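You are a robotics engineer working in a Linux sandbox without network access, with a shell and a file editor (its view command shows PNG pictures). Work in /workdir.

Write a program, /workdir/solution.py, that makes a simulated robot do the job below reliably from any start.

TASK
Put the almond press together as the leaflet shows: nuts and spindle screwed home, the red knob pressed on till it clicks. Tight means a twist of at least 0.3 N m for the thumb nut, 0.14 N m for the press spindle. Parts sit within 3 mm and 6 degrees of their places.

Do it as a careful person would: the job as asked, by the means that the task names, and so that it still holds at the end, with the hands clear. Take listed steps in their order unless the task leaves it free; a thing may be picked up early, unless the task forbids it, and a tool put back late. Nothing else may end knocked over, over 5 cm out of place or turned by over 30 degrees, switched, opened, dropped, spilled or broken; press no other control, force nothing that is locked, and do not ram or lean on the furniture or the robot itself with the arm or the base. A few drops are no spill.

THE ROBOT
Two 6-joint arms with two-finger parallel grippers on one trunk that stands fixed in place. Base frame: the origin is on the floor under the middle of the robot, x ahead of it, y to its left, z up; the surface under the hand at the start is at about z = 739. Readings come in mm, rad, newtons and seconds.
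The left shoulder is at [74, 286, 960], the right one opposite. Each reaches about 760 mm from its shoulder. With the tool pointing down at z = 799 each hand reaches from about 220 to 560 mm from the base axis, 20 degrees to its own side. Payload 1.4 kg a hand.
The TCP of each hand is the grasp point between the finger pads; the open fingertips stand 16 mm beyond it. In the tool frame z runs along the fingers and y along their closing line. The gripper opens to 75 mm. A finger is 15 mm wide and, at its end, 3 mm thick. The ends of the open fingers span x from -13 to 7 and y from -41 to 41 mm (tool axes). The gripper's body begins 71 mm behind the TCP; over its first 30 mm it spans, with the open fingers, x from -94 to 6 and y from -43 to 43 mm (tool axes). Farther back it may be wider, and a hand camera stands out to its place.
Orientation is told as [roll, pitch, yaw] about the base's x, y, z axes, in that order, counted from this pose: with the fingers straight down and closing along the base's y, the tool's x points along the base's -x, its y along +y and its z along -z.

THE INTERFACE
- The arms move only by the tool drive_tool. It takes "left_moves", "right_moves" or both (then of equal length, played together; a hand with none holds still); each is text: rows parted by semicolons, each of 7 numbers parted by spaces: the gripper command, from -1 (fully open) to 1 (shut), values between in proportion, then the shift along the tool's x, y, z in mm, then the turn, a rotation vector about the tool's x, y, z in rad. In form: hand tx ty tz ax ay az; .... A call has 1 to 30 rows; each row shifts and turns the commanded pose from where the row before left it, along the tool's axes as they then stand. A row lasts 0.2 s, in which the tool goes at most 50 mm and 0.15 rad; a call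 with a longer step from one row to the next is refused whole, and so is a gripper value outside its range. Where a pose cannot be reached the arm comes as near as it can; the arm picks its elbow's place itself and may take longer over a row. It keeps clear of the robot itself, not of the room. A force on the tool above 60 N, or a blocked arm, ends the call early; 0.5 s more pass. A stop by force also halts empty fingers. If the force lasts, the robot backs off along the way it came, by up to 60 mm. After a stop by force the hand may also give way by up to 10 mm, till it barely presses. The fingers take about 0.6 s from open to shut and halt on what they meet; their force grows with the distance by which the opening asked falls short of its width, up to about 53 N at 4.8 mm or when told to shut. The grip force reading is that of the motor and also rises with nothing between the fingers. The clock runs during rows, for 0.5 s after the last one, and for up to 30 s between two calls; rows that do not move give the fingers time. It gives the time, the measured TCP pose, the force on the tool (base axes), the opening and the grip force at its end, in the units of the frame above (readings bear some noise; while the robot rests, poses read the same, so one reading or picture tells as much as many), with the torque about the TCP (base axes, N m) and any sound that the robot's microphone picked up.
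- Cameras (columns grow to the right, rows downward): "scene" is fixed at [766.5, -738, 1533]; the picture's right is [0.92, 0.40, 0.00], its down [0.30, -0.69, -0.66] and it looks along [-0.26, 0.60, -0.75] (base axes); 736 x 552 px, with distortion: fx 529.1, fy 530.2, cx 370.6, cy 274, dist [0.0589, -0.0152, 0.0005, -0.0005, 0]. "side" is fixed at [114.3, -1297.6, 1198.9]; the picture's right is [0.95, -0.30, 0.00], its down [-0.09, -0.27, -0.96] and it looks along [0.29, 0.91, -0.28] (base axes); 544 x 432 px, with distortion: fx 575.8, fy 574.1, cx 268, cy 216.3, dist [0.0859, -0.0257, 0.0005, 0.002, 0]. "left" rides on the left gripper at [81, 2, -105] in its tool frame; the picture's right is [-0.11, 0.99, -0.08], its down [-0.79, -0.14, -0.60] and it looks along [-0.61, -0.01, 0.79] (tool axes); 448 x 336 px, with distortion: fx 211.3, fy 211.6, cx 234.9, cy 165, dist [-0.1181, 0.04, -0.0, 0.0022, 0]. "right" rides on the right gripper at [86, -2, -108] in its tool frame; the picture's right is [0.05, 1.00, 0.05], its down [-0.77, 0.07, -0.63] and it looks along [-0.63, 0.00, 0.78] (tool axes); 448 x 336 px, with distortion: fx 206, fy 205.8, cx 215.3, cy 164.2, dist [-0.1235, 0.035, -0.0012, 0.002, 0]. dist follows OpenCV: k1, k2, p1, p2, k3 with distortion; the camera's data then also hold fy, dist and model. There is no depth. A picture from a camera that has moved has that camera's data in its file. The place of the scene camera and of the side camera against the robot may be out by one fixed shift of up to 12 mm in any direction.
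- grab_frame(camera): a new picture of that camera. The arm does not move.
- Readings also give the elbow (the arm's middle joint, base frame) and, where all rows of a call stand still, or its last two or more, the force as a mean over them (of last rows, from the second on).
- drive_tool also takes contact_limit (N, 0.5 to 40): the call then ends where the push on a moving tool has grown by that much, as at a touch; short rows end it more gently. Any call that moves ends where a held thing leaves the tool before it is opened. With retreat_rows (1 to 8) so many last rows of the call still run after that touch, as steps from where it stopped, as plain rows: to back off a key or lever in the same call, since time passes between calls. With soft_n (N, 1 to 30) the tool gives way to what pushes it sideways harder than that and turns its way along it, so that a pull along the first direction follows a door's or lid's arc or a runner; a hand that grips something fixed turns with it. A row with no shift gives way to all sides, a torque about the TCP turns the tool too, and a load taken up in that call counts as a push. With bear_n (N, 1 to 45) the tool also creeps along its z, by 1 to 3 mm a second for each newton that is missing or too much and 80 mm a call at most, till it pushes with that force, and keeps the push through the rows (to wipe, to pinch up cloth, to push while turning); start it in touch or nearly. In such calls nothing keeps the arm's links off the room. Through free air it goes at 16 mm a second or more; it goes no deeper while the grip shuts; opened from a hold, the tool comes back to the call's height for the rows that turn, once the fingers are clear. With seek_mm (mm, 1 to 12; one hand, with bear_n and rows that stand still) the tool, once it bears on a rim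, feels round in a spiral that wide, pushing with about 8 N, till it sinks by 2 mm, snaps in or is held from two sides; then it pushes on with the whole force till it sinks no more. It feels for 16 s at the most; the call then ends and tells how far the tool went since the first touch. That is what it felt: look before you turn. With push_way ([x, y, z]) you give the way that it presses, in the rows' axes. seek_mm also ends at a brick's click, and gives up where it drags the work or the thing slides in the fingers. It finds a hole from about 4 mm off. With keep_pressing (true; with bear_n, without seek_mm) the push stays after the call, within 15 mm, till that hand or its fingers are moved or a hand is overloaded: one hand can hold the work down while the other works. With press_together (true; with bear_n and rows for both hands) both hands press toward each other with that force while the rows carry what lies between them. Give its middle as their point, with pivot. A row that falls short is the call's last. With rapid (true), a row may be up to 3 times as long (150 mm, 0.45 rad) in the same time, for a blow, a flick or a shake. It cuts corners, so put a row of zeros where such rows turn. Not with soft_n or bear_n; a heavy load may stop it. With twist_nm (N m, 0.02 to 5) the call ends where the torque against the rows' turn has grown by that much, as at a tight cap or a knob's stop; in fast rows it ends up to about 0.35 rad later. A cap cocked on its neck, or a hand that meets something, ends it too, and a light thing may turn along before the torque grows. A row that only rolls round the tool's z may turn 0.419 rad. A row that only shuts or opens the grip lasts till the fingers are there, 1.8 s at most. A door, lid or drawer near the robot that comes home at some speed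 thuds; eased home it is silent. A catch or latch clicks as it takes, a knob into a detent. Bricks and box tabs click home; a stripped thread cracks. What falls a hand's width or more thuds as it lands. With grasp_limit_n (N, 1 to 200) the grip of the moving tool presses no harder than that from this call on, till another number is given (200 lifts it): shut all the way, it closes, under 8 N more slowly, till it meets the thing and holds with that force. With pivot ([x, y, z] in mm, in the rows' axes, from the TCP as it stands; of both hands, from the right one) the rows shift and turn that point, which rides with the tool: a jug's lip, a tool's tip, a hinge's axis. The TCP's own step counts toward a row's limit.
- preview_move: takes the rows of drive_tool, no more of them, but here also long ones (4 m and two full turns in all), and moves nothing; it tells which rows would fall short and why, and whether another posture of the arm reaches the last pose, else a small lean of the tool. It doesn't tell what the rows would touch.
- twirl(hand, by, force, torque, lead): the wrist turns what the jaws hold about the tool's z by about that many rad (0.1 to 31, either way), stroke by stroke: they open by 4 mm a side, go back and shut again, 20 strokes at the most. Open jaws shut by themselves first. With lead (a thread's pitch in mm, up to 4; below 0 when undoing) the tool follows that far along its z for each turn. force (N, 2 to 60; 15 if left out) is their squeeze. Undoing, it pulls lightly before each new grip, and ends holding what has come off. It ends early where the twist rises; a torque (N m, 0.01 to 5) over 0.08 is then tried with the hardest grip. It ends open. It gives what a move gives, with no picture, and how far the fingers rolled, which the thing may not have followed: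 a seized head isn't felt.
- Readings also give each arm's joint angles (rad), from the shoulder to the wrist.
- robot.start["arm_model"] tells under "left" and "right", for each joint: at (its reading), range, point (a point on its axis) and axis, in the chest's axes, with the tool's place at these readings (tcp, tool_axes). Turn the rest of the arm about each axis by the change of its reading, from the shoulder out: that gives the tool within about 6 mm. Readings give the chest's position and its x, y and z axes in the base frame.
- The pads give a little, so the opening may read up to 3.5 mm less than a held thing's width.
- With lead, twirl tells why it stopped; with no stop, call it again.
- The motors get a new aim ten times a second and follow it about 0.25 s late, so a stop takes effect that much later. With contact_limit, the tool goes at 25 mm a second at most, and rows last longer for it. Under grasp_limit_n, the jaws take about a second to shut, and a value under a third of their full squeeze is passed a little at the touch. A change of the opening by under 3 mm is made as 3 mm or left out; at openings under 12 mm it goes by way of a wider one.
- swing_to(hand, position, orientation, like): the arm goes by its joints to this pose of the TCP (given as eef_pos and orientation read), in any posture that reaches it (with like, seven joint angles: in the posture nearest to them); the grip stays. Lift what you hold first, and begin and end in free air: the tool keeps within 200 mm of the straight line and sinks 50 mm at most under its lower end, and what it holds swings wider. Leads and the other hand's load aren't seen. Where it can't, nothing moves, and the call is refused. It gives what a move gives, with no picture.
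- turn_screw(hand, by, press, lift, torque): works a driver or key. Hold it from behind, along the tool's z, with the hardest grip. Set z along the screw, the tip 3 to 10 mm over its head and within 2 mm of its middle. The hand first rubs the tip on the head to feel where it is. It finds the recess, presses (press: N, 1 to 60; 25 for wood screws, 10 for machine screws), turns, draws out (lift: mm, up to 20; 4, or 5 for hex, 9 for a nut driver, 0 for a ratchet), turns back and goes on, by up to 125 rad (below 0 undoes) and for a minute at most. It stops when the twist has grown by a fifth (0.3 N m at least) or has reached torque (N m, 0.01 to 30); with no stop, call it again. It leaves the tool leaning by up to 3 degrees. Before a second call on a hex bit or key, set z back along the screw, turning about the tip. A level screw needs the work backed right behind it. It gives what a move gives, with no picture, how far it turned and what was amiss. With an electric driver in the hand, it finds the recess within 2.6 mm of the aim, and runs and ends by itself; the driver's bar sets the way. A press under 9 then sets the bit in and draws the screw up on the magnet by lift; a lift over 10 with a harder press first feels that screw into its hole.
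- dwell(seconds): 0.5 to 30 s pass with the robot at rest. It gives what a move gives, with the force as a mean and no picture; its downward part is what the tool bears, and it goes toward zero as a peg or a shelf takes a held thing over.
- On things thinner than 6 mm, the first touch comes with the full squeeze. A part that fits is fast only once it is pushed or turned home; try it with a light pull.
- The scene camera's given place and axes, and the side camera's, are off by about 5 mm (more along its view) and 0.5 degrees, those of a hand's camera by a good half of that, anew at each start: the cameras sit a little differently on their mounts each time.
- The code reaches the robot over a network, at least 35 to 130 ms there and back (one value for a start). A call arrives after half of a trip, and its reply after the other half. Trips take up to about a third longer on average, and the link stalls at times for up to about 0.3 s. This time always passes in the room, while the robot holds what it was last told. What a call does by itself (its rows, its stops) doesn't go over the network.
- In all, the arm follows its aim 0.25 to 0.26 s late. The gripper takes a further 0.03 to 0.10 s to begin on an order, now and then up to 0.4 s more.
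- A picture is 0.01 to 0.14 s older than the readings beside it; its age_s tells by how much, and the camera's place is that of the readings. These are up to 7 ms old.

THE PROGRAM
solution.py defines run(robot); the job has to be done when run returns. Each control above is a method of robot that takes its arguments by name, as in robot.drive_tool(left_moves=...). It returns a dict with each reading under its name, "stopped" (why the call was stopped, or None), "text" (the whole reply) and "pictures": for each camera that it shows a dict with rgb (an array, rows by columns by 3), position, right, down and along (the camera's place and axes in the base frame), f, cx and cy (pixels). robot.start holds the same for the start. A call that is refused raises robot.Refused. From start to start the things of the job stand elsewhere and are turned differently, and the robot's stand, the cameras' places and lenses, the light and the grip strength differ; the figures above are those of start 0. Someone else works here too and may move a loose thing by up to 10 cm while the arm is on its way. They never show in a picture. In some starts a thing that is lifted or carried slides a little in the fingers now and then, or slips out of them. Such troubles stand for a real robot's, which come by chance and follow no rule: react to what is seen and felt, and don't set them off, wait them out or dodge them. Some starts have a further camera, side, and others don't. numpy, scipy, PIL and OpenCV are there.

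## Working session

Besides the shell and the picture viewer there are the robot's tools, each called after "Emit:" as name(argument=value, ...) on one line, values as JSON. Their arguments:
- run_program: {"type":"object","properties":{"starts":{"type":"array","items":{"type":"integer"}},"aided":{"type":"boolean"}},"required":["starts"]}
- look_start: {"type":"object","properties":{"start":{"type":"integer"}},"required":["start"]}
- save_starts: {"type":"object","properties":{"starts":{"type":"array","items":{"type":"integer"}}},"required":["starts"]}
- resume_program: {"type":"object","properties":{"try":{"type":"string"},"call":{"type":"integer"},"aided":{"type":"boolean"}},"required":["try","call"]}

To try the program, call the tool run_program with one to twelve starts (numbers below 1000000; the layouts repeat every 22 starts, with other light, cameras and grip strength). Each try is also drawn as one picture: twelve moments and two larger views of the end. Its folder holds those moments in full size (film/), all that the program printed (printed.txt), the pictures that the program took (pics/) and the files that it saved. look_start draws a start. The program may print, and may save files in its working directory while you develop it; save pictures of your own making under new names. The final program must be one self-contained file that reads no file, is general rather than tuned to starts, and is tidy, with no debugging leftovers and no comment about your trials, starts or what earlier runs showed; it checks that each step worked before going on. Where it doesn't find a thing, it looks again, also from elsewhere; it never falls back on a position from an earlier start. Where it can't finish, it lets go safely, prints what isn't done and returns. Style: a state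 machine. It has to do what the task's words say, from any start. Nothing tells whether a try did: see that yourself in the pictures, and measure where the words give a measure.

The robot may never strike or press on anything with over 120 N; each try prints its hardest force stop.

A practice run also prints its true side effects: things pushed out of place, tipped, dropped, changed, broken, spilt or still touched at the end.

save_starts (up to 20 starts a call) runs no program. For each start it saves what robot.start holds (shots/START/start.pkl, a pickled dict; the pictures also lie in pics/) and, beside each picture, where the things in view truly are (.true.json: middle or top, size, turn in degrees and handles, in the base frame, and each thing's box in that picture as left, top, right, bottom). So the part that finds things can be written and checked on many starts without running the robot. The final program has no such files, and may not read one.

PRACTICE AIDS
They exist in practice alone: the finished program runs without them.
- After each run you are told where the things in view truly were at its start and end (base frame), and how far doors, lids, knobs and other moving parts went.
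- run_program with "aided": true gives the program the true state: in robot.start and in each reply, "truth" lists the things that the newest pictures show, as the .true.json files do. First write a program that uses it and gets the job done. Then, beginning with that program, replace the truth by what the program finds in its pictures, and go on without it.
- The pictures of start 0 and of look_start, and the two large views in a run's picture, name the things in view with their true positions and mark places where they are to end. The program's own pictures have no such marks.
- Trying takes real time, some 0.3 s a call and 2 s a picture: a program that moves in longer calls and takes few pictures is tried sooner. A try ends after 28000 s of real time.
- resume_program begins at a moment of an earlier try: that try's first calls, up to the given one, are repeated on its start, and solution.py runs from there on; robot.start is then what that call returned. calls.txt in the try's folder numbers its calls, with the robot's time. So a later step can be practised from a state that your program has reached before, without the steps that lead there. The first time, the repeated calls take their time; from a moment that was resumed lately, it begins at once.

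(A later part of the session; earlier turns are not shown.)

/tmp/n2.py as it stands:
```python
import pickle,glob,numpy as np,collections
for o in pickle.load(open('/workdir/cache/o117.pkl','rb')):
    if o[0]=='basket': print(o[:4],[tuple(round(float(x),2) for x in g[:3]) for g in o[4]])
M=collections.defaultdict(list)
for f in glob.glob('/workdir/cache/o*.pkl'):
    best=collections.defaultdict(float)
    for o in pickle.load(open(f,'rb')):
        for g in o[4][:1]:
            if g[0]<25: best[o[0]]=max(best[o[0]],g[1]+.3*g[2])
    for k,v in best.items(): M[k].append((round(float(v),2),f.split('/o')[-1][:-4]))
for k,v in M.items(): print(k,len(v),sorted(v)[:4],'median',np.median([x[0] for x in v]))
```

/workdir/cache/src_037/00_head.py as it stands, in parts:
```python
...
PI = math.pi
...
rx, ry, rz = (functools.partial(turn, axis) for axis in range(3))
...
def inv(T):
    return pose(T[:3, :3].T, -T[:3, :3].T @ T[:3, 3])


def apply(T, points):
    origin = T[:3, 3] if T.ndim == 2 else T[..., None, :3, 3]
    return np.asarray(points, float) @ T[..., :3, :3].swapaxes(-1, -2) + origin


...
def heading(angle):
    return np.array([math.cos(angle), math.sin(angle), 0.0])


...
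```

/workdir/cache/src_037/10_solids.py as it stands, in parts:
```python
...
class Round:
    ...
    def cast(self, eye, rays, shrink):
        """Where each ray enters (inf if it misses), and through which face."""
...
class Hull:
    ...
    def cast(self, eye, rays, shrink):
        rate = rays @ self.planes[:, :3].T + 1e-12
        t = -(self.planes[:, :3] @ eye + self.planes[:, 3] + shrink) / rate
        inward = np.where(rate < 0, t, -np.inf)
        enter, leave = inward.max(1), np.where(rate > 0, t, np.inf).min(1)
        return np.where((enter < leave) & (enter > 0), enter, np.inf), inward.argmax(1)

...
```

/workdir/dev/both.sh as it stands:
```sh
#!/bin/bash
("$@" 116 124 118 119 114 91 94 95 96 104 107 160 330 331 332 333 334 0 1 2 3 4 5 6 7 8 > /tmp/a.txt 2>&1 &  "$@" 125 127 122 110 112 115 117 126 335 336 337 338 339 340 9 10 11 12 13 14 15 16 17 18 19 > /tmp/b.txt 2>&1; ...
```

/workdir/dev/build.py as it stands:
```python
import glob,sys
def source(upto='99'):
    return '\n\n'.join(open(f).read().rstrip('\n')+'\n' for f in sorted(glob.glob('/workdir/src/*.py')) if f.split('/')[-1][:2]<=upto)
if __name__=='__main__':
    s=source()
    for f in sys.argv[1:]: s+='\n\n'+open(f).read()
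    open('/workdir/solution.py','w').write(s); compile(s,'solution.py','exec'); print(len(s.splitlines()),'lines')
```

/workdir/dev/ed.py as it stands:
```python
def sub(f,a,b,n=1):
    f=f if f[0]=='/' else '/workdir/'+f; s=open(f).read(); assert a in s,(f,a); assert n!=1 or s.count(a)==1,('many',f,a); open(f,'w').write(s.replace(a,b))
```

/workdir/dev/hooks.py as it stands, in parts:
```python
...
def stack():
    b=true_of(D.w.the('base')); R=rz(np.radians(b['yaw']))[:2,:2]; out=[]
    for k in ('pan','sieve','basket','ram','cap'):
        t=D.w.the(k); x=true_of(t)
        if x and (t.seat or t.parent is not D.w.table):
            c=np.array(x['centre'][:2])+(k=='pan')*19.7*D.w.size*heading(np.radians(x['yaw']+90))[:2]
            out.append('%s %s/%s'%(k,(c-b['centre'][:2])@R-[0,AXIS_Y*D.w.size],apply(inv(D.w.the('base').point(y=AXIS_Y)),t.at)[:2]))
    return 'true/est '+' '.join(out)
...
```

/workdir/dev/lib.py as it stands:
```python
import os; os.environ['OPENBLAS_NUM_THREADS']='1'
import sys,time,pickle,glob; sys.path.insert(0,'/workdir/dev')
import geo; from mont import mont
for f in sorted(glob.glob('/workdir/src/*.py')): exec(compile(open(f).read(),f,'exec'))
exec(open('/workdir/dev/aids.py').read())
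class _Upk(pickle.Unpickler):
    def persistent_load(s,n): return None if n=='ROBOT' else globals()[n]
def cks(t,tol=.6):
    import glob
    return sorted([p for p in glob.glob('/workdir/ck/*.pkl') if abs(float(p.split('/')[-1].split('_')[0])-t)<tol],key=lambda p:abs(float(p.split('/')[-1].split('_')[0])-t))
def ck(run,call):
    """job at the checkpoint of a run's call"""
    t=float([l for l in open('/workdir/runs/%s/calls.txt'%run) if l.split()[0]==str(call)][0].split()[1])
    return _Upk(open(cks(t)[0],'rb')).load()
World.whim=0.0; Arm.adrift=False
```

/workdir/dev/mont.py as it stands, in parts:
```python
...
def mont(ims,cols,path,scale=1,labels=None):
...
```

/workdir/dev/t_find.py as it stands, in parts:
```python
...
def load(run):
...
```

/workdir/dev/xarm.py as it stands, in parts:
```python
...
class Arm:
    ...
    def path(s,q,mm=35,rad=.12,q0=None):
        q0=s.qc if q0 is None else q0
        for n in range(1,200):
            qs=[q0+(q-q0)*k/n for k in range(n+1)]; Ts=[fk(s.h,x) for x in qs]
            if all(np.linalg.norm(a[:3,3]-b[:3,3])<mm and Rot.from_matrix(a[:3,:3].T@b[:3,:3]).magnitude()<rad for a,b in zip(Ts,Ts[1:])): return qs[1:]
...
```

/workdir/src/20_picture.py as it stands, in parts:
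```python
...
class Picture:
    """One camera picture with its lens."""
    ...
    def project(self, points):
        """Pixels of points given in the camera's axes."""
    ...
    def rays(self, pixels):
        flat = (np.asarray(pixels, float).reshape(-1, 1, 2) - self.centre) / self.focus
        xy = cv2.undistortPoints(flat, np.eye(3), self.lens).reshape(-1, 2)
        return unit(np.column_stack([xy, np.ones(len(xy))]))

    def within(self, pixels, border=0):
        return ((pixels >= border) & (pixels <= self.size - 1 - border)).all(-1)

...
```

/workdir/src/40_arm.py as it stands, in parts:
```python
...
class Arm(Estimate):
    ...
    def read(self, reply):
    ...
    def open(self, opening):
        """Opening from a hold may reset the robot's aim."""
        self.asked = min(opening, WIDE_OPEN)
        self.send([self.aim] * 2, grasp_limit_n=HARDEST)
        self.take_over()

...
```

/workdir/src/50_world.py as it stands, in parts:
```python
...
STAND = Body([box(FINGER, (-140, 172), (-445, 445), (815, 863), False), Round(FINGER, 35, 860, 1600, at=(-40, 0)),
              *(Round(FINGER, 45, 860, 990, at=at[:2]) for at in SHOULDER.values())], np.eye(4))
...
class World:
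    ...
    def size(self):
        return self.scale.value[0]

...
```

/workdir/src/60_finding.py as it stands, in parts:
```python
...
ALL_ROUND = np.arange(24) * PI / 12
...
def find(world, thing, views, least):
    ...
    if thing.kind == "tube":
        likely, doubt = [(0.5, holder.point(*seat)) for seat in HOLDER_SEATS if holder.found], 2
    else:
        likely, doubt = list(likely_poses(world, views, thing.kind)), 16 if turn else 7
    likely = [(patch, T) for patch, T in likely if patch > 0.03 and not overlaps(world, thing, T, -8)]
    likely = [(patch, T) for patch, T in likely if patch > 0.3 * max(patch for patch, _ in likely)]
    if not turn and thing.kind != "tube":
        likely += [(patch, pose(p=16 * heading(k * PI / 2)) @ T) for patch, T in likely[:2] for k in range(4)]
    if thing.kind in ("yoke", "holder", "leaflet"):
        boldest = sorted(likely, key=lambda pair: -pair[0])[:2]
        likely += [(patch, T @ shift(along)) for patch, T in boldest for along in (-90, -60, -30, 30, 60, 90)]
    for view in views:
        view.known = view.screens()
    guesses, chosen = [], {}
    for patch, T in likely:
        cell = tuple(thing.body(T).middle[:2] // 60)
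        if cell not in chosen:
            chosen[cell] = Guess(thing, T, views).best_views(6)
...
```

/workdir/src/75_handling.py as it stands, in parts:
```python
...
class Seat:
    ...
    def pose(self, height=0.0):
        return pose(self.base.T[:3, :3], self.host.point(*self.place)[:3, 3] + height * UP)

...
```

View /workdir/v/a.png

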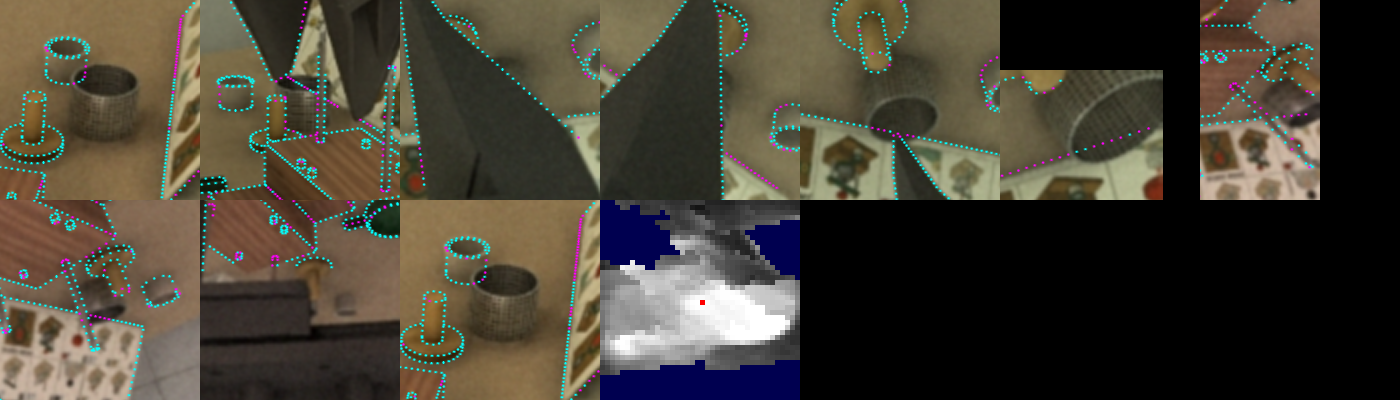

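```bash
cd /workdir && python3 - <<'E'
import sys; sys.path.insert(0,'dev')
from ed import sub
sub('src/60_finding.py','''    if thing.kind in ("yoke", "holder", "leaflet"):
''','''    if thing.kind == "basket":  # its height smears its patch
        likely += [(patch, pose(p=32 * heading(k * PI / 4)) @ T) for patch, T in likely[:4] for k in range(8)]
    if thing.kind in ("yoke", "holder", "leaflet"):
''')
E
dev/both.sh python3 dev/t_find.py | grep -v "missing \[\] wrong \[\]"; wc -l /tmp/a.txt /tmp/b.txt; python3 /tmp/n2.py | tail -4
```

```text
Still running in the background as job /tmp/bash_jobs.1000/c7ab8c3c4588 (pid 10087).
```

```bash
cd /workdir && cat /tmp/bash_jobs.1000/c7ab8c3c4588/stdout; python3 dev/build.py && python3 dev/lint.py && cp solution.py cache/solution_044.py
```

```text
  26 /tmp/a.txt
  25 /tmp/b.txt
  51 total
basket 51 [(0.51, '12'), (0.52, '330'), (0.53, '94'), (0.54, '8')] median 0.61
cup 51 [(0.4, '336'), (0.41, '334'), (0.42, '15'), (0.42, '9')] median 0.53
spindle 51 [(0.29, '6'), (0.34, '94'), (0.37, '107'), (0.37, '337')] median 0.5
leaflet 13 [(0.27, '118'), (0.43, '96'), (0.54, '116'), (0.58, '7')] median 0.6
2714 lines
unused local edges eye
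2714 lines; over 120: 0 over 125: 0 over 130: 0 max 120
```

Emit:
run_program(starts=[163,164,165,166])

```text
start 163: the program ran to its end; ended at 2116 s after 1131 calls; force stops 0; side effects: none; picture: runs/044_start163/film.png
truly, at the start (base frame, mm): press base middle [457.0, 120.0, 835.0], turned -24.0 degrees; catch cup middle [671.0, 268.0, 755.0], turned -177.0 degrees; cup strainer middle [578.0, 31.0, 750.0], turned 22.0 degrees; drip pan middle [568.0, 340.0, 749.0], turned 84.0 degrees; sieve plate middle [427.0, 485.0, 747.0], turned -22.0 degrees; pulp basket middle [321.0, 185.0, 765.0], turned 167.0 degrees; press ram middle [418.0, 598.0, 769.0], turned -12.0 degrees; thrust cap middle [274.0, 51.0, 744.0], turned 140.0 degrees; press yoke middle [364.0, -396.0, 747.0], turned -139.0 degrees; spacer tube middle [523.0, -74.0, 791.0], turned -64.0 degrees; spacer tube middle [482.0, -120.0, 791.0], turned 162.0 degrees; press spindle middle [486.0, -265.0, 748.0], turned 23.0 degrees; press knob middle [573.0, -228.0, 745.0], turned 10.0 degrees; thumb nut middle [333.0, -223.0, 745.0], turned 153.0 degrees; thumb nut middle [689.0, 406.0, 745.0], turned -98.0 degrees; spindle holder middle [482.0, -120.0, 751.0], turned -132.0 degrees
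truly, at the end (base frame, mm): press base middle [358.0, 193.0, 835.0], turned -37.0 degrees; catch cup middle [322.0, 147.0, 776.0], turned -125.0 degrees; cup strainer middle [323.0, 148.0, 791.0], turned 55.0 degrees; drip pan middle [365.0, 203.0, 819.0], turned -37.0 degrees; pulp basket middle [377.0, 217.0, 844.0], turned -168.0 degrees; press ram middle [377.0, 218.0, 848.0], turned -40.0 degrees; thrust cap middle [377.0, 219.0, 878.0], turned -177.0 degrees; press yoke middle [378.0, 218.0, 916.0], turned -37.0 degrees; spacer tube middle [436.0, 174.0, 857.0], turned -40.0 degrees; spacer tube middle [320.0, 263.0, 857.0], turned -166.0 degrees; press spindle middle [378.0, 218.0, 927.0], turned -74.0 degrees; press knob middle [378.0, 218.0, 963.0], turned 53.0 degrees; thumb nut middle [319.0, 263.0, 928.0], turned 81.0 degrees; thumb nut middle [436.0, 175.0, 928.0], turned 106.0 degrees

start 164: the program ran to its end; ended at 2269 s after 1259 calls; force stops 0; side effects: none; picture: runs/044_start164/film.png
truly, at the start (base frame, mm): press base middle [500.0, 118.0, 846.0], turned -100.0 degrees; catch cup middle [325.0, 264.0, 764.0], turned 45.0 degrees; cup strainer middle [375.0, -239.0, 758.0], turned 44.0 degrees; drip pan middle [455.0, 328.0, 757.0], turned 174.0 degrees; sieve plate middle [316.0, 605.0, 756.0], turned 13.0 degrees; pulp basket middle [479.0, 557.0, 775.0], turned -84.0 degrees; press ram middle [600.0, 364.0, 779.0], turned -97.0 degrees; thrust cap middle [330.0, -283.0, 753.0], turned -172.0 degrees; press yoke middle [486.0, -29.0, 756.0], turned 174.0 degrees; spacer tube middle [516.0, -143.0, 801.0], turned 49.0 degrees; spacer tube middle [494.0, -202.0, 801.0], turned 106.0 degrees; press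 spindle middle [594.0, -224.0, 757.0], turned -164.0 degrees; press knob middle [632.0, -300.0, 754.0], turned -3.0 degrees; thumb nut middle [284.0, 382.0, 754.0], turned 166.0 degrees; thumb nut middle [328.0, -111.0, 754.0], turned -40.0 degrees; spindle holder middle [494.0, -202.0, 760.0], turned -110.0 degrees
truly, at the end (base frame, mm): press base middle [369.0, 170.0, 846.0], turned -105.0 degrees; catch cup middle [311.0, 185.0, 785.0], turned 29.0 degrees; cup strainer middle [312.0, 185.0, 801.0], turned 68.0 degrees; drip pan middle [382.0, 167.0, 830.0], turned -107.0 degrees; sieve plate middle [402.0, 161.0, 832.0], turned -68.0 degrees; pulp basket middle [402.0, 161.0, 855.0], turned 177.0 degrees; press ram middle [403.0, 161.0, 859.0], turned -131.0 degrees; thrust cap middle [403.0, 162.0, 890.0], turned -157.0 degrees; press yoke middle [402.0, 161.0, 929.0], turned 75.0 degrees; spacer tube middle [422.0, 233.0, 868.0], turned 85.0 degrees; spacer tube middle [382.0, 89.0, 868.0], turned 150.0 degrees; press spindle middle [402.0, 161.0, 940.0], turned 165.0 degrees; press knob middle [402.0, 161.0, 977.0], turned 31.0 degrees; thumb nut middle [382.0, 89.0, 940.0], turned 4.0 degrees; thumb nut middle [422.0, 233.0, 940.0], turned -60.0 degrees; spindle holder middle [494.0, -201.0, 760.0], turned -110.0 degrees

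start 165: the program ran to its end; ended at 1895 s after 1075 calls; force stops 0; side effects: none; picture: runs/044_start165/film.png
truly, at the start (base frame, mm): press base middle [486.0, -118.0, 846.0], turned -83.0 degrees; catch cup middle [330.0, -133.0, 767.0], turned -158.0 degrees; cup strainer middle [658.0, -458.0, 761.0], turned 29.0 degrees; drip pan middle [540.0, 177.0, 760.0], turned 140.0 degrees; sieve plate middle [356.0, -475.0, 758.0], turned -16.0 degrees; pulp basket middle [544.0, 371.0, 777.0], turned 176.0 degrees; press ram middle [713.0, -124.0, 780.0], turned -141.0 degrees; thrust cap middle [467.0, -463.0, 755.0], turned 152.0 degrees; press yoke middle [558.0, -399.0, 758.0], turned -88.0 degrees; spacer tube middle [710.0, -220.0, 802.0], turned -51.0 degrees; spacer tube middle [698.0, -280.0, 802.0], turned -171.0 degrees; press spindle middle [414.0, -400.0, 759.0], turned 178.0 degrees; press knob middle [349.0, 209.0, 756.0], turned 74.0 degrees; thumb nut middle [430.0, 11.0, 757.0], turned -27.0 degrees; thumb nut middle [322.0, -279.0, 757.0], turned -20.0 degrees
truly, at the end (base frame, mm): press base middle [374.0, -142.0, 846.0], turned -81.0 degrees; catch cup middle [316.0, -151.0, 787.0], turned -179.0 degrees; cup strainer middle [317.0, -150.0, 802.0], turned 88.0 degrees; drip pan middle [388.0, -140.0, 830.0], turned -82.0 degrees; sieve plate middle [406.0, -137.0, 832.0], turned 42.0 degrees; pulp basket middle [406.0, -137.0, 855.0], turned 115.0 degrees; press ram middle [406.0, -137.0, 859.0], turned -122.0 degrees; thrust cap middle [406.0, -137.0, 889.0], turned -160.0 degrees; press yoke middle [406.0, -138.0, 927.0], turned 98.0 degrees; spacer tube middle [395.0, -65.0, 868.0], turned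 -12.0 degrees; spacer tube middle [417.0, -209.0, 868.0], turned -151.0 degrees; press spindle middle [406.0, -138.0, 937.0], turned 170.0 degrees; press knob middle [406.0, -138.0, 974.0], turned 42.0 degrees; thumb nut middle [395.0, -65.0, 938.0], turned 167.0 degrees; thumb nut middle [417.0, -210.0, 938.0], turned 5.0 degrees

start 166: the program ran to its end; ended at 751 s after 362 calls; force stops 0; side effects: none; picture: runs/044_start166/film.png
truly, at the start (base frame, mm): press base middle [478.0, 155.0, 841.0], turned -89.0 degrees; catch cup middle [535.0, 572.0, 760.0], turned -179.0 degrees; cup strainer middle [321.0, 157.0, 754.0], turned 180.0 degrees; drip pan middle [353.0, 306.0, 753.0], turned 84.0 degrees; sieve plate middle [657.0, 48.0, 752.0], turned 85.0 degrees; pulp basket middle [596.0, 470.0, 770.0], turned -153.0 degrees; press ram middle [529.0, 404.0, 774.0], turned 80.0 degrees; thrust cap middle [438.0, -314.0, 748.0], turned -44.0 degrees; press yoke middle [429.0, -161.0, 752.0], turned -11.0 degrees; spacer tube middle [585.0, -60.0, 796.0], turned -38.0 degrees; spacer tube middle [596.0, -121.0, 796.0], turned -88.0 degrees; press spindle middle [716.0, -64.0, 752.0], turned 142.0 degrees; press knob middle [338.0, 489.0, 749.0], turned 167.0 degrees; thumb nut middle [400.0, -74.0, 750.0], turned -26.0 degrees; thumb nut middle [306.0, 75.0, 750.0], turned 145.0 degrees; spindle holder middle [596.0, -121.0, 756.0], turned -80.0 degrees
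truly, at the end (base frame, mm): press base middle [367.0, 252.0, 841.0], turned -116.0 degrees; catch cup middle [314.0, 278.0, 781.0], turned 116.0 degrees; cup strainer middle [313.0, 277.0, 796.0], turned -165.0 degrees; drip pan middle [331.0, 726.0, 753.0], turned 107.0 degrees; sieve plate middle [657.0, 48.0, 752.0], turned 85.0 degrees; pulp basket middle [596.0, 470.0, 770.0], turned -153.0 degrees; press ram middle [529.0, 404.0, 774.0], turned 80.0 degrees; thrust cap middle [438.0, -314.0, 748.0], turned -44.0 degrees; press yoke middle [429.0, -161.0, 752.0], turned -11.0 degrees; spacer tube middle [585.0, -60.0, 796.0], turned -38.0 degrees; spacer tube middle [596.0, -121.0, 796.0], turned -88.0 degrees; press spindle middle [716.0, -64.0, 752.0], turned 142.0 degrees; press knob middle [338.0, 489.0, 749.0], turned 167.0 degrees; thumb nut middle [400.0, -74.0, 750.0], turned -26.0 degrees; thumb nut middle [306.0, 75.0, 750.0], turned 145.0 degrees
Not fitted: pan, sieve, basket, ram, cap, tube, tube, yoke, nut, nut, spindle, knob. Last trouble: the pan is not to be seen.
```

```bash
cd /workdir; cat src/80_arranging.py; ls runs/044_start166/pics/*.png | sed 's/.*\///; s/.png//; s/_scene/S/; s/_left/L/; s/_right/R/; s/_side/D/' | sort -n | tr '\n' ' '
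```

```text
# ---------------------------------------------------------------- making room and bringing things within reach

FINISHED_PRESS = [*SHAPES["base"][:2], Round(MESH, 49, BLOCK_Z, 135, at=(0, AXIS_Y)),
                  box(GREEN, (-94, 94), (AXIS_Y - 16, AXIS_Y + 16), (BLOCK_Z, ROD_Z)),
                  Round(STEEL, 14, ROD_Z, 265, at=(0, AXIS_Y))]
THREADS = np.array([(0, AXIS_Y, 0), (-ROD_X, AXIS_Y, 0), (ROD_X, AXIS_Y, 0)])
BASE_CORNERS = np.array([(x, y, 0) for x in (-95, 95) for y in (-95, 95)])
ELBOW_ROOM = np.vstack([BASE_CORNERS, [(x, -168, 0) for x in (-15, 15)]])  # with the hand that brings the cup


def site_margins(world, sites):
    """By how many mm the base, at each of some poses, has its threads under an upright hand, stands on the table,
    and keeps off the robot's stand."""
    threads, corners, room = (apply(sites, world.size * points) for points in (THREADS, BASE_CORNERS, ELBOW_ROOM))
    reach = np.array([arm.reach(threads) for arm in world.arms.values()])
    turnable = np.minimum([395, 430, 430] - reach, reach - 200).max(0)
    return np.array([turnable.min(-1), world.top.inside(corners).min(-1) + 48, room[..., 0].min(-1) - 175])


def off_line(points, a, b):
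    """Level distance of points from the line between two others."""
    points, way = (points - a)[..., :2], (b - a)[:2]
    return norm(points - np.clip(points @ way / (way @ way), 0, 1)[..., None] * way)


def lane_gaps(base, sites, points):
    """How near the base comes to some points, by stage of its straight way and by site."""
    places = apply(inv(base.T), points)[:, :2]
    ways = np.linspace(0, 1, 12)[:, None, None] * apply(inv(base.T), sites[:, :3, 3])[:, :2]
    return abs(places - ways[:, :, None]).max(-1) - 95 * base.scale.value[0]


def choose_site(world, stuck=()):
    """Where the base is best drawn to, and the parts that are in its way. Those that are `stuck` have to stay."""
    base = world.the("base")
    begun, built_up = world.the("cup").seat, any(tube.seat for tube in world.all("tube"))
    if built_up or (begun and site_margins(world, base.T).min() > -25):
        return base.T, []
    spots = CELLS[::3, ::3].reshape(-1, 2)
    sites = pose(base.T[:3, :3], np.column_stack([spots, np.full(len(spots), base.at[2])]))
    sites = np.concatenate([some[site_margins(world, some).min(0) > least]
                            for some, least in ((base.T[None], 0), (sites, 15))])
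    threads, ways = apply(sites, THREADS), norm(sites[:, :3, 3] - base.at)
    far_reach = np.max([arm.reach(threads[:, 0]) for arm in world.arms.values()], axis=0)
    costs, in_way = 0.003 * ways + 3.0 * (ways > 0) + 0.012 * np.maximum(far_reach - 440, 0), {}
    costs += np.maximum([60, 48, 35] - site_margins(world, sites).T, 0) @ [0.025, 0.05, 0.03]
    for thing in world.known():
        if thing.kind not in ("base", "tube") and not thing.seat:
            skin = thing.body().skin()
            gaps = lane_gaps(base, sites, skin).min(-1)
            blocks = (gaps < np.minimum(gaps[0] - 1, 22)).any(0)
            if thing.kind in HOLDS and thing not in stuck:
                arm = min(world.arms.values(), key=lambda arm: arm.reach(skin).min())
                under_arm = off_line(threads, SHOULDER[arm.side], thing.at).min(-1) < np.where(ways > 0, 105, 85)
                costs += blocks + 0.5 * np.clip(1 - gaps[-1] / 70, 0, 1) + 6 * under_arm * (arm.reach(skin).min() > 660)
                in_way[thing] = blocks
            else:
                costs += 30 * blocks + 2 * np.clip(1 - gaps[-1] / 90, 0, 1)
    if not len(costs) or costs.min() > 30:
        raise Trouble("there is no place for the base within reach")
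    return sites[costs.argmin()], [thing for thing, blocks in in_way.items() if blocks[costs.argmin()]]


def free_places(world, thing, arms, site, count):
    """Poses on the table for a thing, in reach, with room about them and off the base's way; and their drawbacks."""
    base, cells = world.the("base"), CELLS[:140:2, ::2]
    points = np.column_stack([cells.reshape(-1, 2), np.full(cells[..., 0].size, world.level + 8)])
    others = [other.body() for other in world.known() if other is not thing]
    room = np.min([lane_gaps(base, site[None], points).min((0, 1)) - 10, world.top.inside(points) + 20,
                   points[:, 0] - 160, *(other.distance(points) for other in others)], axis=0)
    handy = np.any([abs(arm.reach(points) - 400) < 150 for arm in arms], axis=0)
    spots = world.rng.permutation(points[(room > 35) & handy])[:12 * count]
    places = pose(rz(world.rng.uniform(0, 2 * PI, len(spots))), spots - 8 * UP) @ resting(thing)
    index = np.rint((apply(places, thing.body(np.eye(4)).skin())[..., :2] - cells[0, 0]) / (2 * CELL)).astype(int)
    gaps = room[np.ravel_multi_index(index.T, cells.shape[:2], mode="clip")].min(0)
    order = np.argsort(-np.minimum(gaps, 45), kind="stable")[:count]
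    order = order[gaps[order] > 15]
    return places[order], 20 / np.minimum(gaps[order], 80) + 0.0005 * norm(spots[order] - thing.at)


def spare_places(arm):
    """Poses at which the held thing may be got rid of."""
    return free_places(arm.world, arm.held, [arm], arm.world.the("base").T, 300)[0]


def resting(thing):
    return SPINDLE_LYING if thing.kind == "spindle" else np.eye(4)


def plan_relay(world, ways, site, seat=None):
    """A plan to take a thing, and a pose to set it down at from which it can go on to its seat; or None."""
    thing, takers = ways.thing, [arm for arm, efforts in zip(ways.arms, ways.taking) if efforts.min() < np.inf]
    count = 30 if len(ways.turns) > 1 else 40 if thing.kind == "pan" else 400
    places, drawbacks = free_places(world, thing, takers, site, count)
    if not len(places):
        return None
    there = ways.efforts(places[:, None] @ ways.turns, 35, [Body(FINISHED_PRESS, site, world.size)]).min(2)
    bringing = (ways.taking.min(1)[:, None] + there).min((0, 2))
    onward = (there + (ways.fitting(seat)[:, None] if seat else 0)).min((0, 2))
    best = (bringing + np.minimum(onward, 30 + 0.01 * norm(places[:, :3, 3] - site[:3, 3])) + drawbacks).argmin()
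    plan = ways.plan(there[:, best])
    return plan and (plan, places[best])


def handles(world):
    """Grips on the base's pins and rods: the tool's pose in its frame, the width held, and how readily it tips."""
    size = world.size
    for toward, tilt in () if world.the("cup").seat else itertools.product((-PI / 2, PI / 2), TILTS):
        yield grip_pose(size * np.array([0, -18.9, BLOCK_Z + 0.7]), toward, tilt), 34.2, 0.0
    for rod, toward, tilt, height in itertools.product(THREADS[1:], ALL_ROUND, TILTS, (6, 25, 45, 65, 85)):
        yield grip_pose(size * (rod + (BLOCK_Z + height) * UP), toward, tilt), 7.6, 2.5 + 0.06 * height


def cramped(arm, poses):
    """Whether the aim, which runs ahead of a hand that pulls inward, would put its camera into the robot's stand."""
    aims = np.nan_to_num(arm.solve(poses)) + [0, 0, 0.05, 0.3, 0, 0]
    return STAND.distance((arm.tool_at(aims) @ arm.camera.value)[:, :3, 3]) < 45


def plan_drag(world, site):
    """The arm, the grip, its width, the room above it and where the base gets to: its site or part of the way."""
    base, plans = world.the("base"), []
    poses, widths, drawbacks = (np.array(column) for column in zip(*handles(world)))
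    way = gap(base.T, site)
    for arm, width in itertools.product(world.arms.values(), set(widths)):
        rise, some = 30 if width > 20 else 70, poses[widths == width]
        taking = drawbacks[widths == width] + effort(Space(arm, alone=True), base.T @ some, rise, width + 18)
        for share in (share for share in (1, 0.75, 0.55, 0.35) if share == 1 or share * norm(way) > 50):
            end = nudge(base.T, share * way)
            space = Space(arm, but=[base], extra=[base.body(end)], alone=True)
            costs = taking + effort(space, end @ some, rise, width + 18) + 2 * cramped(arm, end @ some)
            plans.append((costs.min() + (share < 1) + 2 * (1 - share), arm, some[costs.argmin()], width, rise, end))
    cost, *plan = min(plans, key=lambda plan: plan[0])
    if cost == np.inf:
        raise Trouble("neither hand can take hold of the base")
    return plan


def haul(arm, end):
    """Slides the gripped base along. Lest it tip, the pull is aimed at its foot, and steps are short while it lags."""
    world, base, pull, length = arm.world, arm.world.the("base"), 3.0, 5.0
    grip, height = inv(base.T) @ arm.T, arm.T[2, 3]
    for _ in range(25):
        way, level = gap(base.T, end) * [1, 1, 0, 0, 0, 1], pose((base.T @ grip)[:3, :3], [*arm.T[:2, 3], height])
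        if arm.T[2, 3] > height + 12:
            arm.follow(arm.line(level, 15.0), wrench=np.zeros(6))
            break
        if norm(way[:3]) < 12:
            break
        along, length = unit(way[:3]), min(length, norm(way[:3]) - 4)
        goal = nudge(level, np.array([*length * along, 0, 0, np.clip(way[5], -0.003 * length, 0.003 * length)]))
        torque = np.cross((world.level - height) / 1000 * UP, pull * along)
        arm.follow(arm.line(goal, 30.0), wrench=np.array([*pull * (along - 0.2 * UP), *torque]))
        moved = gap(level, arm.T) * [1, 1, 0, 0, 0, 0]
        lag = length - moved[:3] @ along
        pull = min(pull + 0.3 * max(lag + 3, 0), 14.5)
        length = np.clip(length * (2 if lag < 2 else 1 if lag < 5 else 0.5), 5, 45)
        base.correct(moved)
        if norm(moved) > 6:
            base.loosen(base.play(arm.T[:3, 3], flat(2, 0.15)))
            measure(world, ["scene"], [base])
    arm.relax()


def drag(world, site):
    """Draws the base over the table toward its site."""
    base = world.the("base")
    arm, grip, width, rise, end = plan_drag(world, site)
    make_way(arm)
    arm.asked = WIDE_OPEN
    travel(arm, arm.solve(shift(z=rise) @ base.T @ grip))
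    if still_there(world, arm.side, base):
        arm.asked = width + 18
        grasp(arm, base.T @ grip, rise - 8, width * world.size, HARDEST)
        haul(arm, end)
        arm.open(width + 18)
        withdraw(arm, rise)
        if still_there(world, arm.side, base):
            return
    search(world, base)
000D 000L 000R 000S 008S 009D 012L 015L 017L 020L 022L 027R 030R 032R 035R 037R 040S 042S 043D 046L 049L 051L 054L 056L 061R 064R 066R 068R 071R 074S 076S 077D 080L 083L 085L 088L 090L 095R 097R 100R 102R 104R 107S 113L 123L 129L 132L 139L 145L 149L 156S 158S 160S 162S 164S 166S 171L 174L 180S 183L 188L 189S 190R 193L 194S 195R 208L 209S 210R 211S 217S 219L 221L 226S 227D 230L 232L 234L 236L 238L 243R 245R 247R 249R 251R 253S 259L 264S 267L 271L 272S 273R 276L 277S 278R 290L 291S 292R 293S 300S 301D 304L 306L 308L 310L 312L 316R 319R 321R 323R 325R 327S 329S 330D 333L 335L 337L 339L 341L 345R 348R 350R 352R 354R 356S 358S 359D 362L 364L 366L 368L 370L 374R 376R 379R 381R 383R 385S 
```

View /workdir/runs/044_start166/film.png

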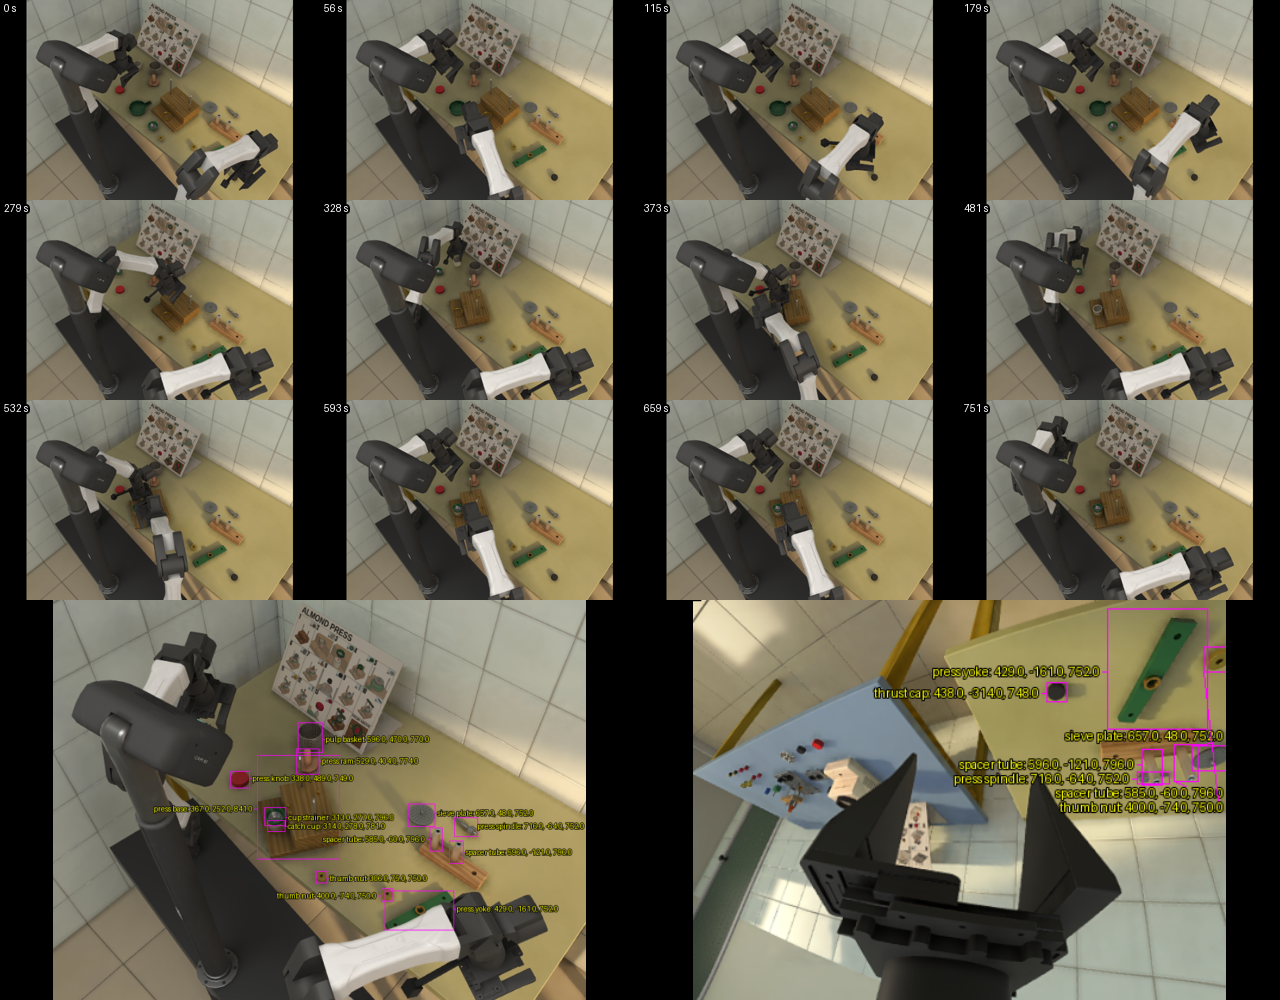

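```bash
cd /workdir && cat > /tmp/z.py <<'E'
exec(open('/workdir/dev/lib.py').read())
import json
rows=[]
for f in glob.glob('runs/*/pics/000_s*.json')+glob.glob('shots/*/pics/000_s*e.json'):
    if 'true' in f: continue
    j=json.load(open(f)); j['rgb']=np.zeros((552,736,3)) if 'scene' in f else np.zeros((432,544,3)); p=Picture('x',j)
    uv=p.project(apply(inv(p.told),np.array([[0,0,1400.]])))[0]
    rows.append((f,p.told[:3,3].round(),uv.round(),p.within(uv,10)))
seen=set()
for f,pos,uv,ok in rows:
    k=tuple(pos//60)
    if 'scene' in f and k not in seen: seen.add(k); print(f.split('/')[1],pos,uv,ok)
print([r[0] for r in rows if 'side' in r[0] and r[3]][:10])
E
python3 /tmp/z.py | awk '/True|\[.runs/' | cut -c1-300 | head -30
```

```text
029_start122 [  75. -434. 1717.] [ 34. 166.] True
044_start166 [-161. -502. 2012.] [180. 273.] True
231 [ -150. -1313.  1918.] [53. 49.] True
2 [  53. -897. 1931.] [31. 27.] True
13 [-259. -835. 2212.] [220. 227.] True
7 [   19. -1477.  1813.] [91. 17.] True
12 [-348. -792. 1599.] [99. 16.] True
['runs/041_start337/pics/000_side.json', 'runs/028_start126/pics/000_side.json', 'runs/024_start94/pics/000_side.json', 'runs/025_start104/pics/000_side.json', 'runs/027_start126/pics/000_side.json', 'runs/024_start96/pics/000_side.json', 'runs/035_start127/pics/000_side.json', 'runs/026_start104/pi
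```

```bash
cd /workdir && cat src/10_solids.py | sed -n 1,137p; cat > /tmp/h.py <<'E'
exec(open('/workdir/dev/lib.py').read())
import json
def load(f):
    j=json.load(open(f[:-4]+'.json')); j['rgb']=cv2.imread(f)[...,::-1]; return Picture('x',j),j['rgb'].copy()
B=eval(sys.argv[1]); ims=[]
for f in sys.argv[2:]:
    p,im=load(f); 
    grid=np.stack(np.meshgrid(np.arange(p.size[0]),np.arange(p.size[1])),-1)
    for b,c in ((STAND,(0,255,255)),(B,(255,0,255))):
        m=(cast([b],p.told[:3,3],p.rays(grid)@p.told[:3,:3].T)[0]<1e5).reshape(grid.shape[:2])
        im[m^ndimage.binary_erosion(m)]=c
    ims.append(im[:432,:400])
mont(ims,4,'/workdir/v/a.png',1.0,['']*len(ims))
E
python3 /tmp/h.py "Body([box(FINGER,(-70,70),(-150,150),(1450,1600))],np.eye(4))" runs/044_start166/pics/008_scene.png $(ls -d shots/13)/pics/000_scene.png runs/041_start337/pics/000_side.png runs/024_start94/pics/000_side.png
```

```text
# ---------------------------------------------------------------- solids

TABLE, WOOD, BRASS, STEEL, GREEN, RED, BLACK, CREAM, MESH, FINGER, SHINE = range(11)


def line_samples(a, b, step):
    n = max(1, int(norm(b - a) / step))
    return a + np.outer((np.arange(n) + 0.5) / n, b - a), np.tile(unit(b - a), (n, 1))


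class Round:
    """A cylinder or pipe along z. `rims` names the end circles that show as edges."""

    def __init__(self, stuff, r, z0, z1, bore=0.0, at=(0, 0), rims="low high"):
        self.stuff, self.r, self.z0, self.z1, self.bore = stuff, r, z0, z1, bore
        self.at = np.array([*at, 0.0])
        self.rims = [(r, z) for end, z in (("low", z0), ("high", z1)) if end in rims]
        if bore and "high" in rims:
            self.rims.append((bore, z1))
        self.middle = self.at + UP * (z0 + z1) / 2
        self.extent = math.hypot(r, (z1 - z0) / 2)

    def edges(self, eye, step):
        for r, z in self.rims:
            a = np.linspace(0, 2 * PI, max(6, int(2 * PI * r / step)), endpoint=False)
            c, s = np.cos(a), np.sin(a)
            yield np.stack([r * c, r * s, z + 0 * a], 1) + self.at, np.stack([-s, c, 0 * a], 1)
        toward = (eye - self.at)[:2]
        if norm(toward) > self.r and self.z1 - self.z0 > 4:
            for side in (-1, 1):
                a = bearing(toward) + side * math.acos(self.r / norm(toward))
                foot = self.at + self.r * heading(a)
                yield line_samples(foot + UP * self.z0, foot + UP * self.z1, step)

    def cast(self, eye, rays, shrink):
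        """Where each ray enters (inf if it misses), and through which face."""
        o = eye - self.at
        a = rays[:, 0] ** 2 + rays[:, 1] ** 2 + 1e-12
        nearest = -(rays[:, :2] @ o[:2]) / a
        miss = o[:2] @ o[:2] - a * nearest ** 2
        half = np.sqrt(np.maximum((self.r - shrink) ** 2 - miss, 0) / a)
        thin = min(shrink, (self.z1 - self.z0) / 2)
        ta, tb = ((z - o[2]) / (rays[:, 2] + 1e-12) for z in (self.z0 + thin, self.z1 - thin))
        flat = np.minimum(ta, tb)
        enter = np.maximum(flat, nearest - half)
        leave = np.minimum(np.maximum(ta, tb), nearest + half)
        if self.bore:
            half = np.sqrt(np.maximum((self.bore + shrink) ** 2 - miss, 0) / a)
            enter = np.where(abs(enter - nearest) < half, nearest + half, enter)
        return np.where((enter < leave) & (enter > 0), enter, np.inf), (enter > flat).astype(int)

    def distance(self, points):
        r = norm(points[:, :2] - self.at[:2])
        across = np.maximum(r - self.r, self.bore - r) if self.bore else r - self.r
        along = np.maximum(self.z0 - points[:, 2], points[:, 2] - self.z1)
        inside = np.minimum(np.maximum(across, along), 0)
        return inside + np.hypot(np.maximum(across, 0), np.maximum(along, 0))


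class Hull:
    """A convex solid. `lines` (pairs of corners) are the edges that show in pictures."""

    def __init__(self, stuff, corners, lines=()):
        self.stuff, self.corners, self.lines = stuff, np.array(corners, float), lines
        self.planes = np.unique(ConvexHull(self.corners).equations.round(6), axis=0)
        self.middle = self.corners.mean(0)
        self.extent = norm(self.corners - self.middle).max()

    def edges(self, eye, step):
        for a, b in self.lines:
            yield line_samples(self.corners[a], self.corners[b], step)

    def cast(self, eye, rays, shrink):
        rate = rays @ self.planes[:, :3].T + 1e-12
        t = -(self.planes[:, :3] @ eye + self.planes[:, 3] + shrink) / rate
        inward = np.where(rate < 0, t, -np.inf)
        enter, leave = inward.max(1), np.where(rate > 0, t, np.inf).min(1)
        return np.where((enter < leave) & (enter > 0), enter, np.inf), inward.argmax(1)

    def distance(self, points):
        return (points @ self.planes[:, :3].T + self.planes[:, 3]).max(1)


def box(stuff, xs, ys, zs, shown=True):
    lines = [(i, i | bit) for i in range(8) for bit in (1, 2, 4) if not i & bit]
    return Hull(stuff, list(itertools.product(xs, ys, zs)), lines if shown else ())


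def hole(r, z, at=(0, 0)):
    return Round(BLACK, r, z - 0.2, z + 0.05, at=at, rims="high")


class Body:
    """Solids at a pose and a scale."""

    def __init__(self, solids, T, scale=1.0):
        self.solids, self.T, self.scale = solids, T, scale
        self.middle = apply(T, solids[0].middle * scale)
        self.extent = scale * max(math.dist(s.middle, solids[0].middle) + s.extent for s in solids)

    def local(self, points):
        return (points - self.T[:3, 3]) @ self.T[:3, :3] / self.scale

    def edges(self, eye, step):
        """Points and tangents along the edges as seen from eye, and the number of each one's curve."""
        curves = [c for s in self.solids for c in s.edges(self.local(eye), step)]
        points, tangents = (np.vstack(part) for part in zip(*curves))
        number = np.repeat(np.arange(len(curves)), [len(c[0]) for c in curves])
        return apply(self.T, points * self.scale), tangents @ self.T[:3, :3].T, number

    def skin(self, step=14.0):
        """Points spread along its edges."""
        return self.edges(apply(self.T, [300.0, 200.0, 100.0]), step)[0]

    def distance(self, points):
        local = self.local(points)
        return self.scale * np.min([s.distance(local) for s in self.solids], axis=0)


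def cast(bodies, eye, rays, shrink=0.0):
    """Range, stuff and face number of what each unit ray meets first."""
    best = np.full(len(rays), 1e6)
    stuff, face = np.full(len(rays), TABLE), np.zeros(len(rays), int)
    for body in bodies:
        to = body.middle - eye
        if not len(rays) or to @ to - max((rays @ to).max(), 0) ** 2 > (body.extent - shrink) ** 2:
            continue
        o, d = body.local(eye), rays @ body.T[:3, :3]
        for solid in body.solids:
            to = solid.middle - o
            near = np.flatnonzero(to @ to - (d @ to) ** 2 < (solid.extent - shrink) ** 2)
            if len(near):
                t, entered = solid.cast(o, d[near], shrink)
                first = t * body.scale < best[near]
                hit = near[first]
                best[hit], stuff[hit], face[hit] = t[first] * body.scale, solid.stuff, entered[first]
    return best, stuff, face
```

View /workdir/v/a.png

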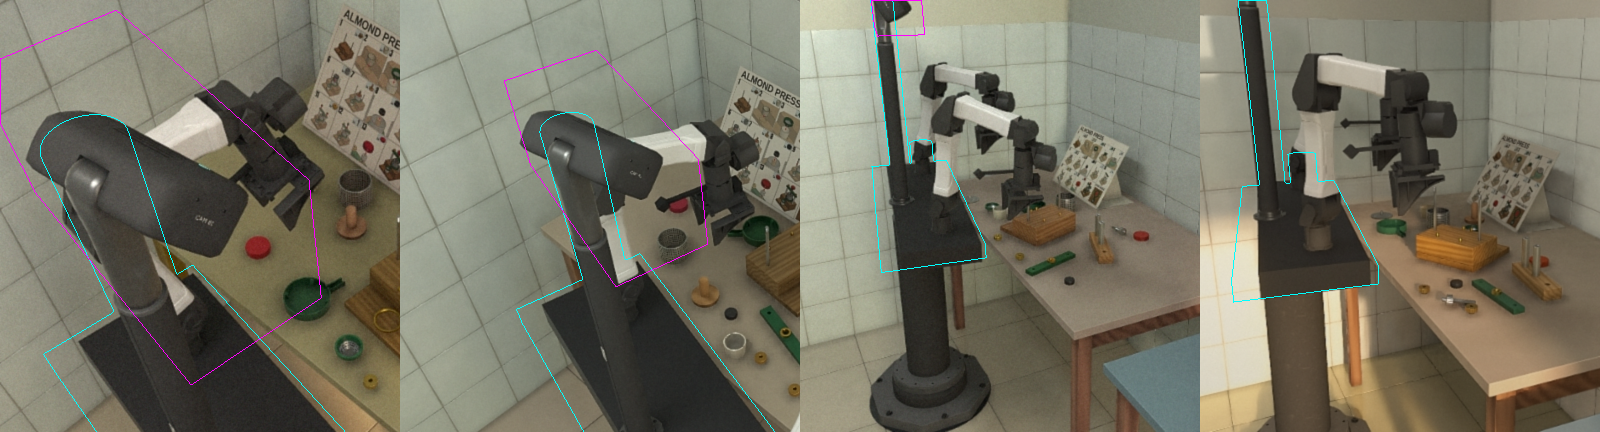

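```bash
cd /workdir && cat > /tmp/z.py <<'E'
exec(open('/workdir/dev/lib.py').read())
import json
from scipy.optimize import least_squares
def load(f):
    j=json.load(open(f[:-4]+'.json')); j['rgb']=cv2.imread(f)[...,::-1]; return Picture('x',j)
S=[(load('runs/044_start166/pics/008_scene.png'),np.array([(28,152),(38,118),(65,110),(115,113),(232,180),(247,212),(222,252),(205,256),(170,247),(45,178)])),(load('shots/13/pics/000_scene.png'),np.array([(122,142),(135,115),(165,110),(195,112),(255,148),(263,168),(245,195),(232,198),(200,186),(130,157)]))]
D=np.array([heading(a)[:2] for a in ALL_ROUND])
def corners(x): return apply(pose(ry(x[5]),[x[0],0,x[1]]),np.array(list(itertools.product((-1,1),repeat=3)))*x[2:5])
def res(x): return np.concatenate([(p.project(apply(inv(p.told),corners(x)))@D.T).max(0)-(P@D.T).max(0) for p,P in S])
r=least_squares(res,[0,1530,70,35,30,.5]); print(r.x,abs(r.fun).max()); print(corners(r.x).round())
E
python3 /tmp/z.py; grep -n "STAND" src/*.py
```

```text
[  -7.4  1540.64   65.12   66.52   18.07    0.63] 24.071938799089423
[[ -71.  -67. 1564.]
 [ -49.  -67. 1594.]
 [ -71.   67. 1564.]
 [ -49.   67. 1594.]
 [  35.  -67. 1488.]
 [  56.  -67. 1517.]
 [  35.   67. 1488.]
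 [  56.   67. 1517.]]
src/50_world.py:8:STAND = Body([box(FINGER, (-140, 172), (-445, 445), (815, 863), False), Round(FINGER, 35, 860, 1600, at=(-40, 0)),
src/50_world.py:146:        return [STAND, *(body for arm in self.arms.values() for body in arm.bodies())]
src/55_routes.py:12:        self.berths = {**dict.fromkeys([*things, *world.walls, *extra], 0), STAND: 12,
src/65_looking.py:54:    screens = [STAND, *(thing.body() for thing in world.known()), *world.other(arm).bodies()]
src/80_arranging.py:117:    return STAND.distance((arm.tool_at(aims) @ arm.camera.value)[:, :3, 3]) < 45
```

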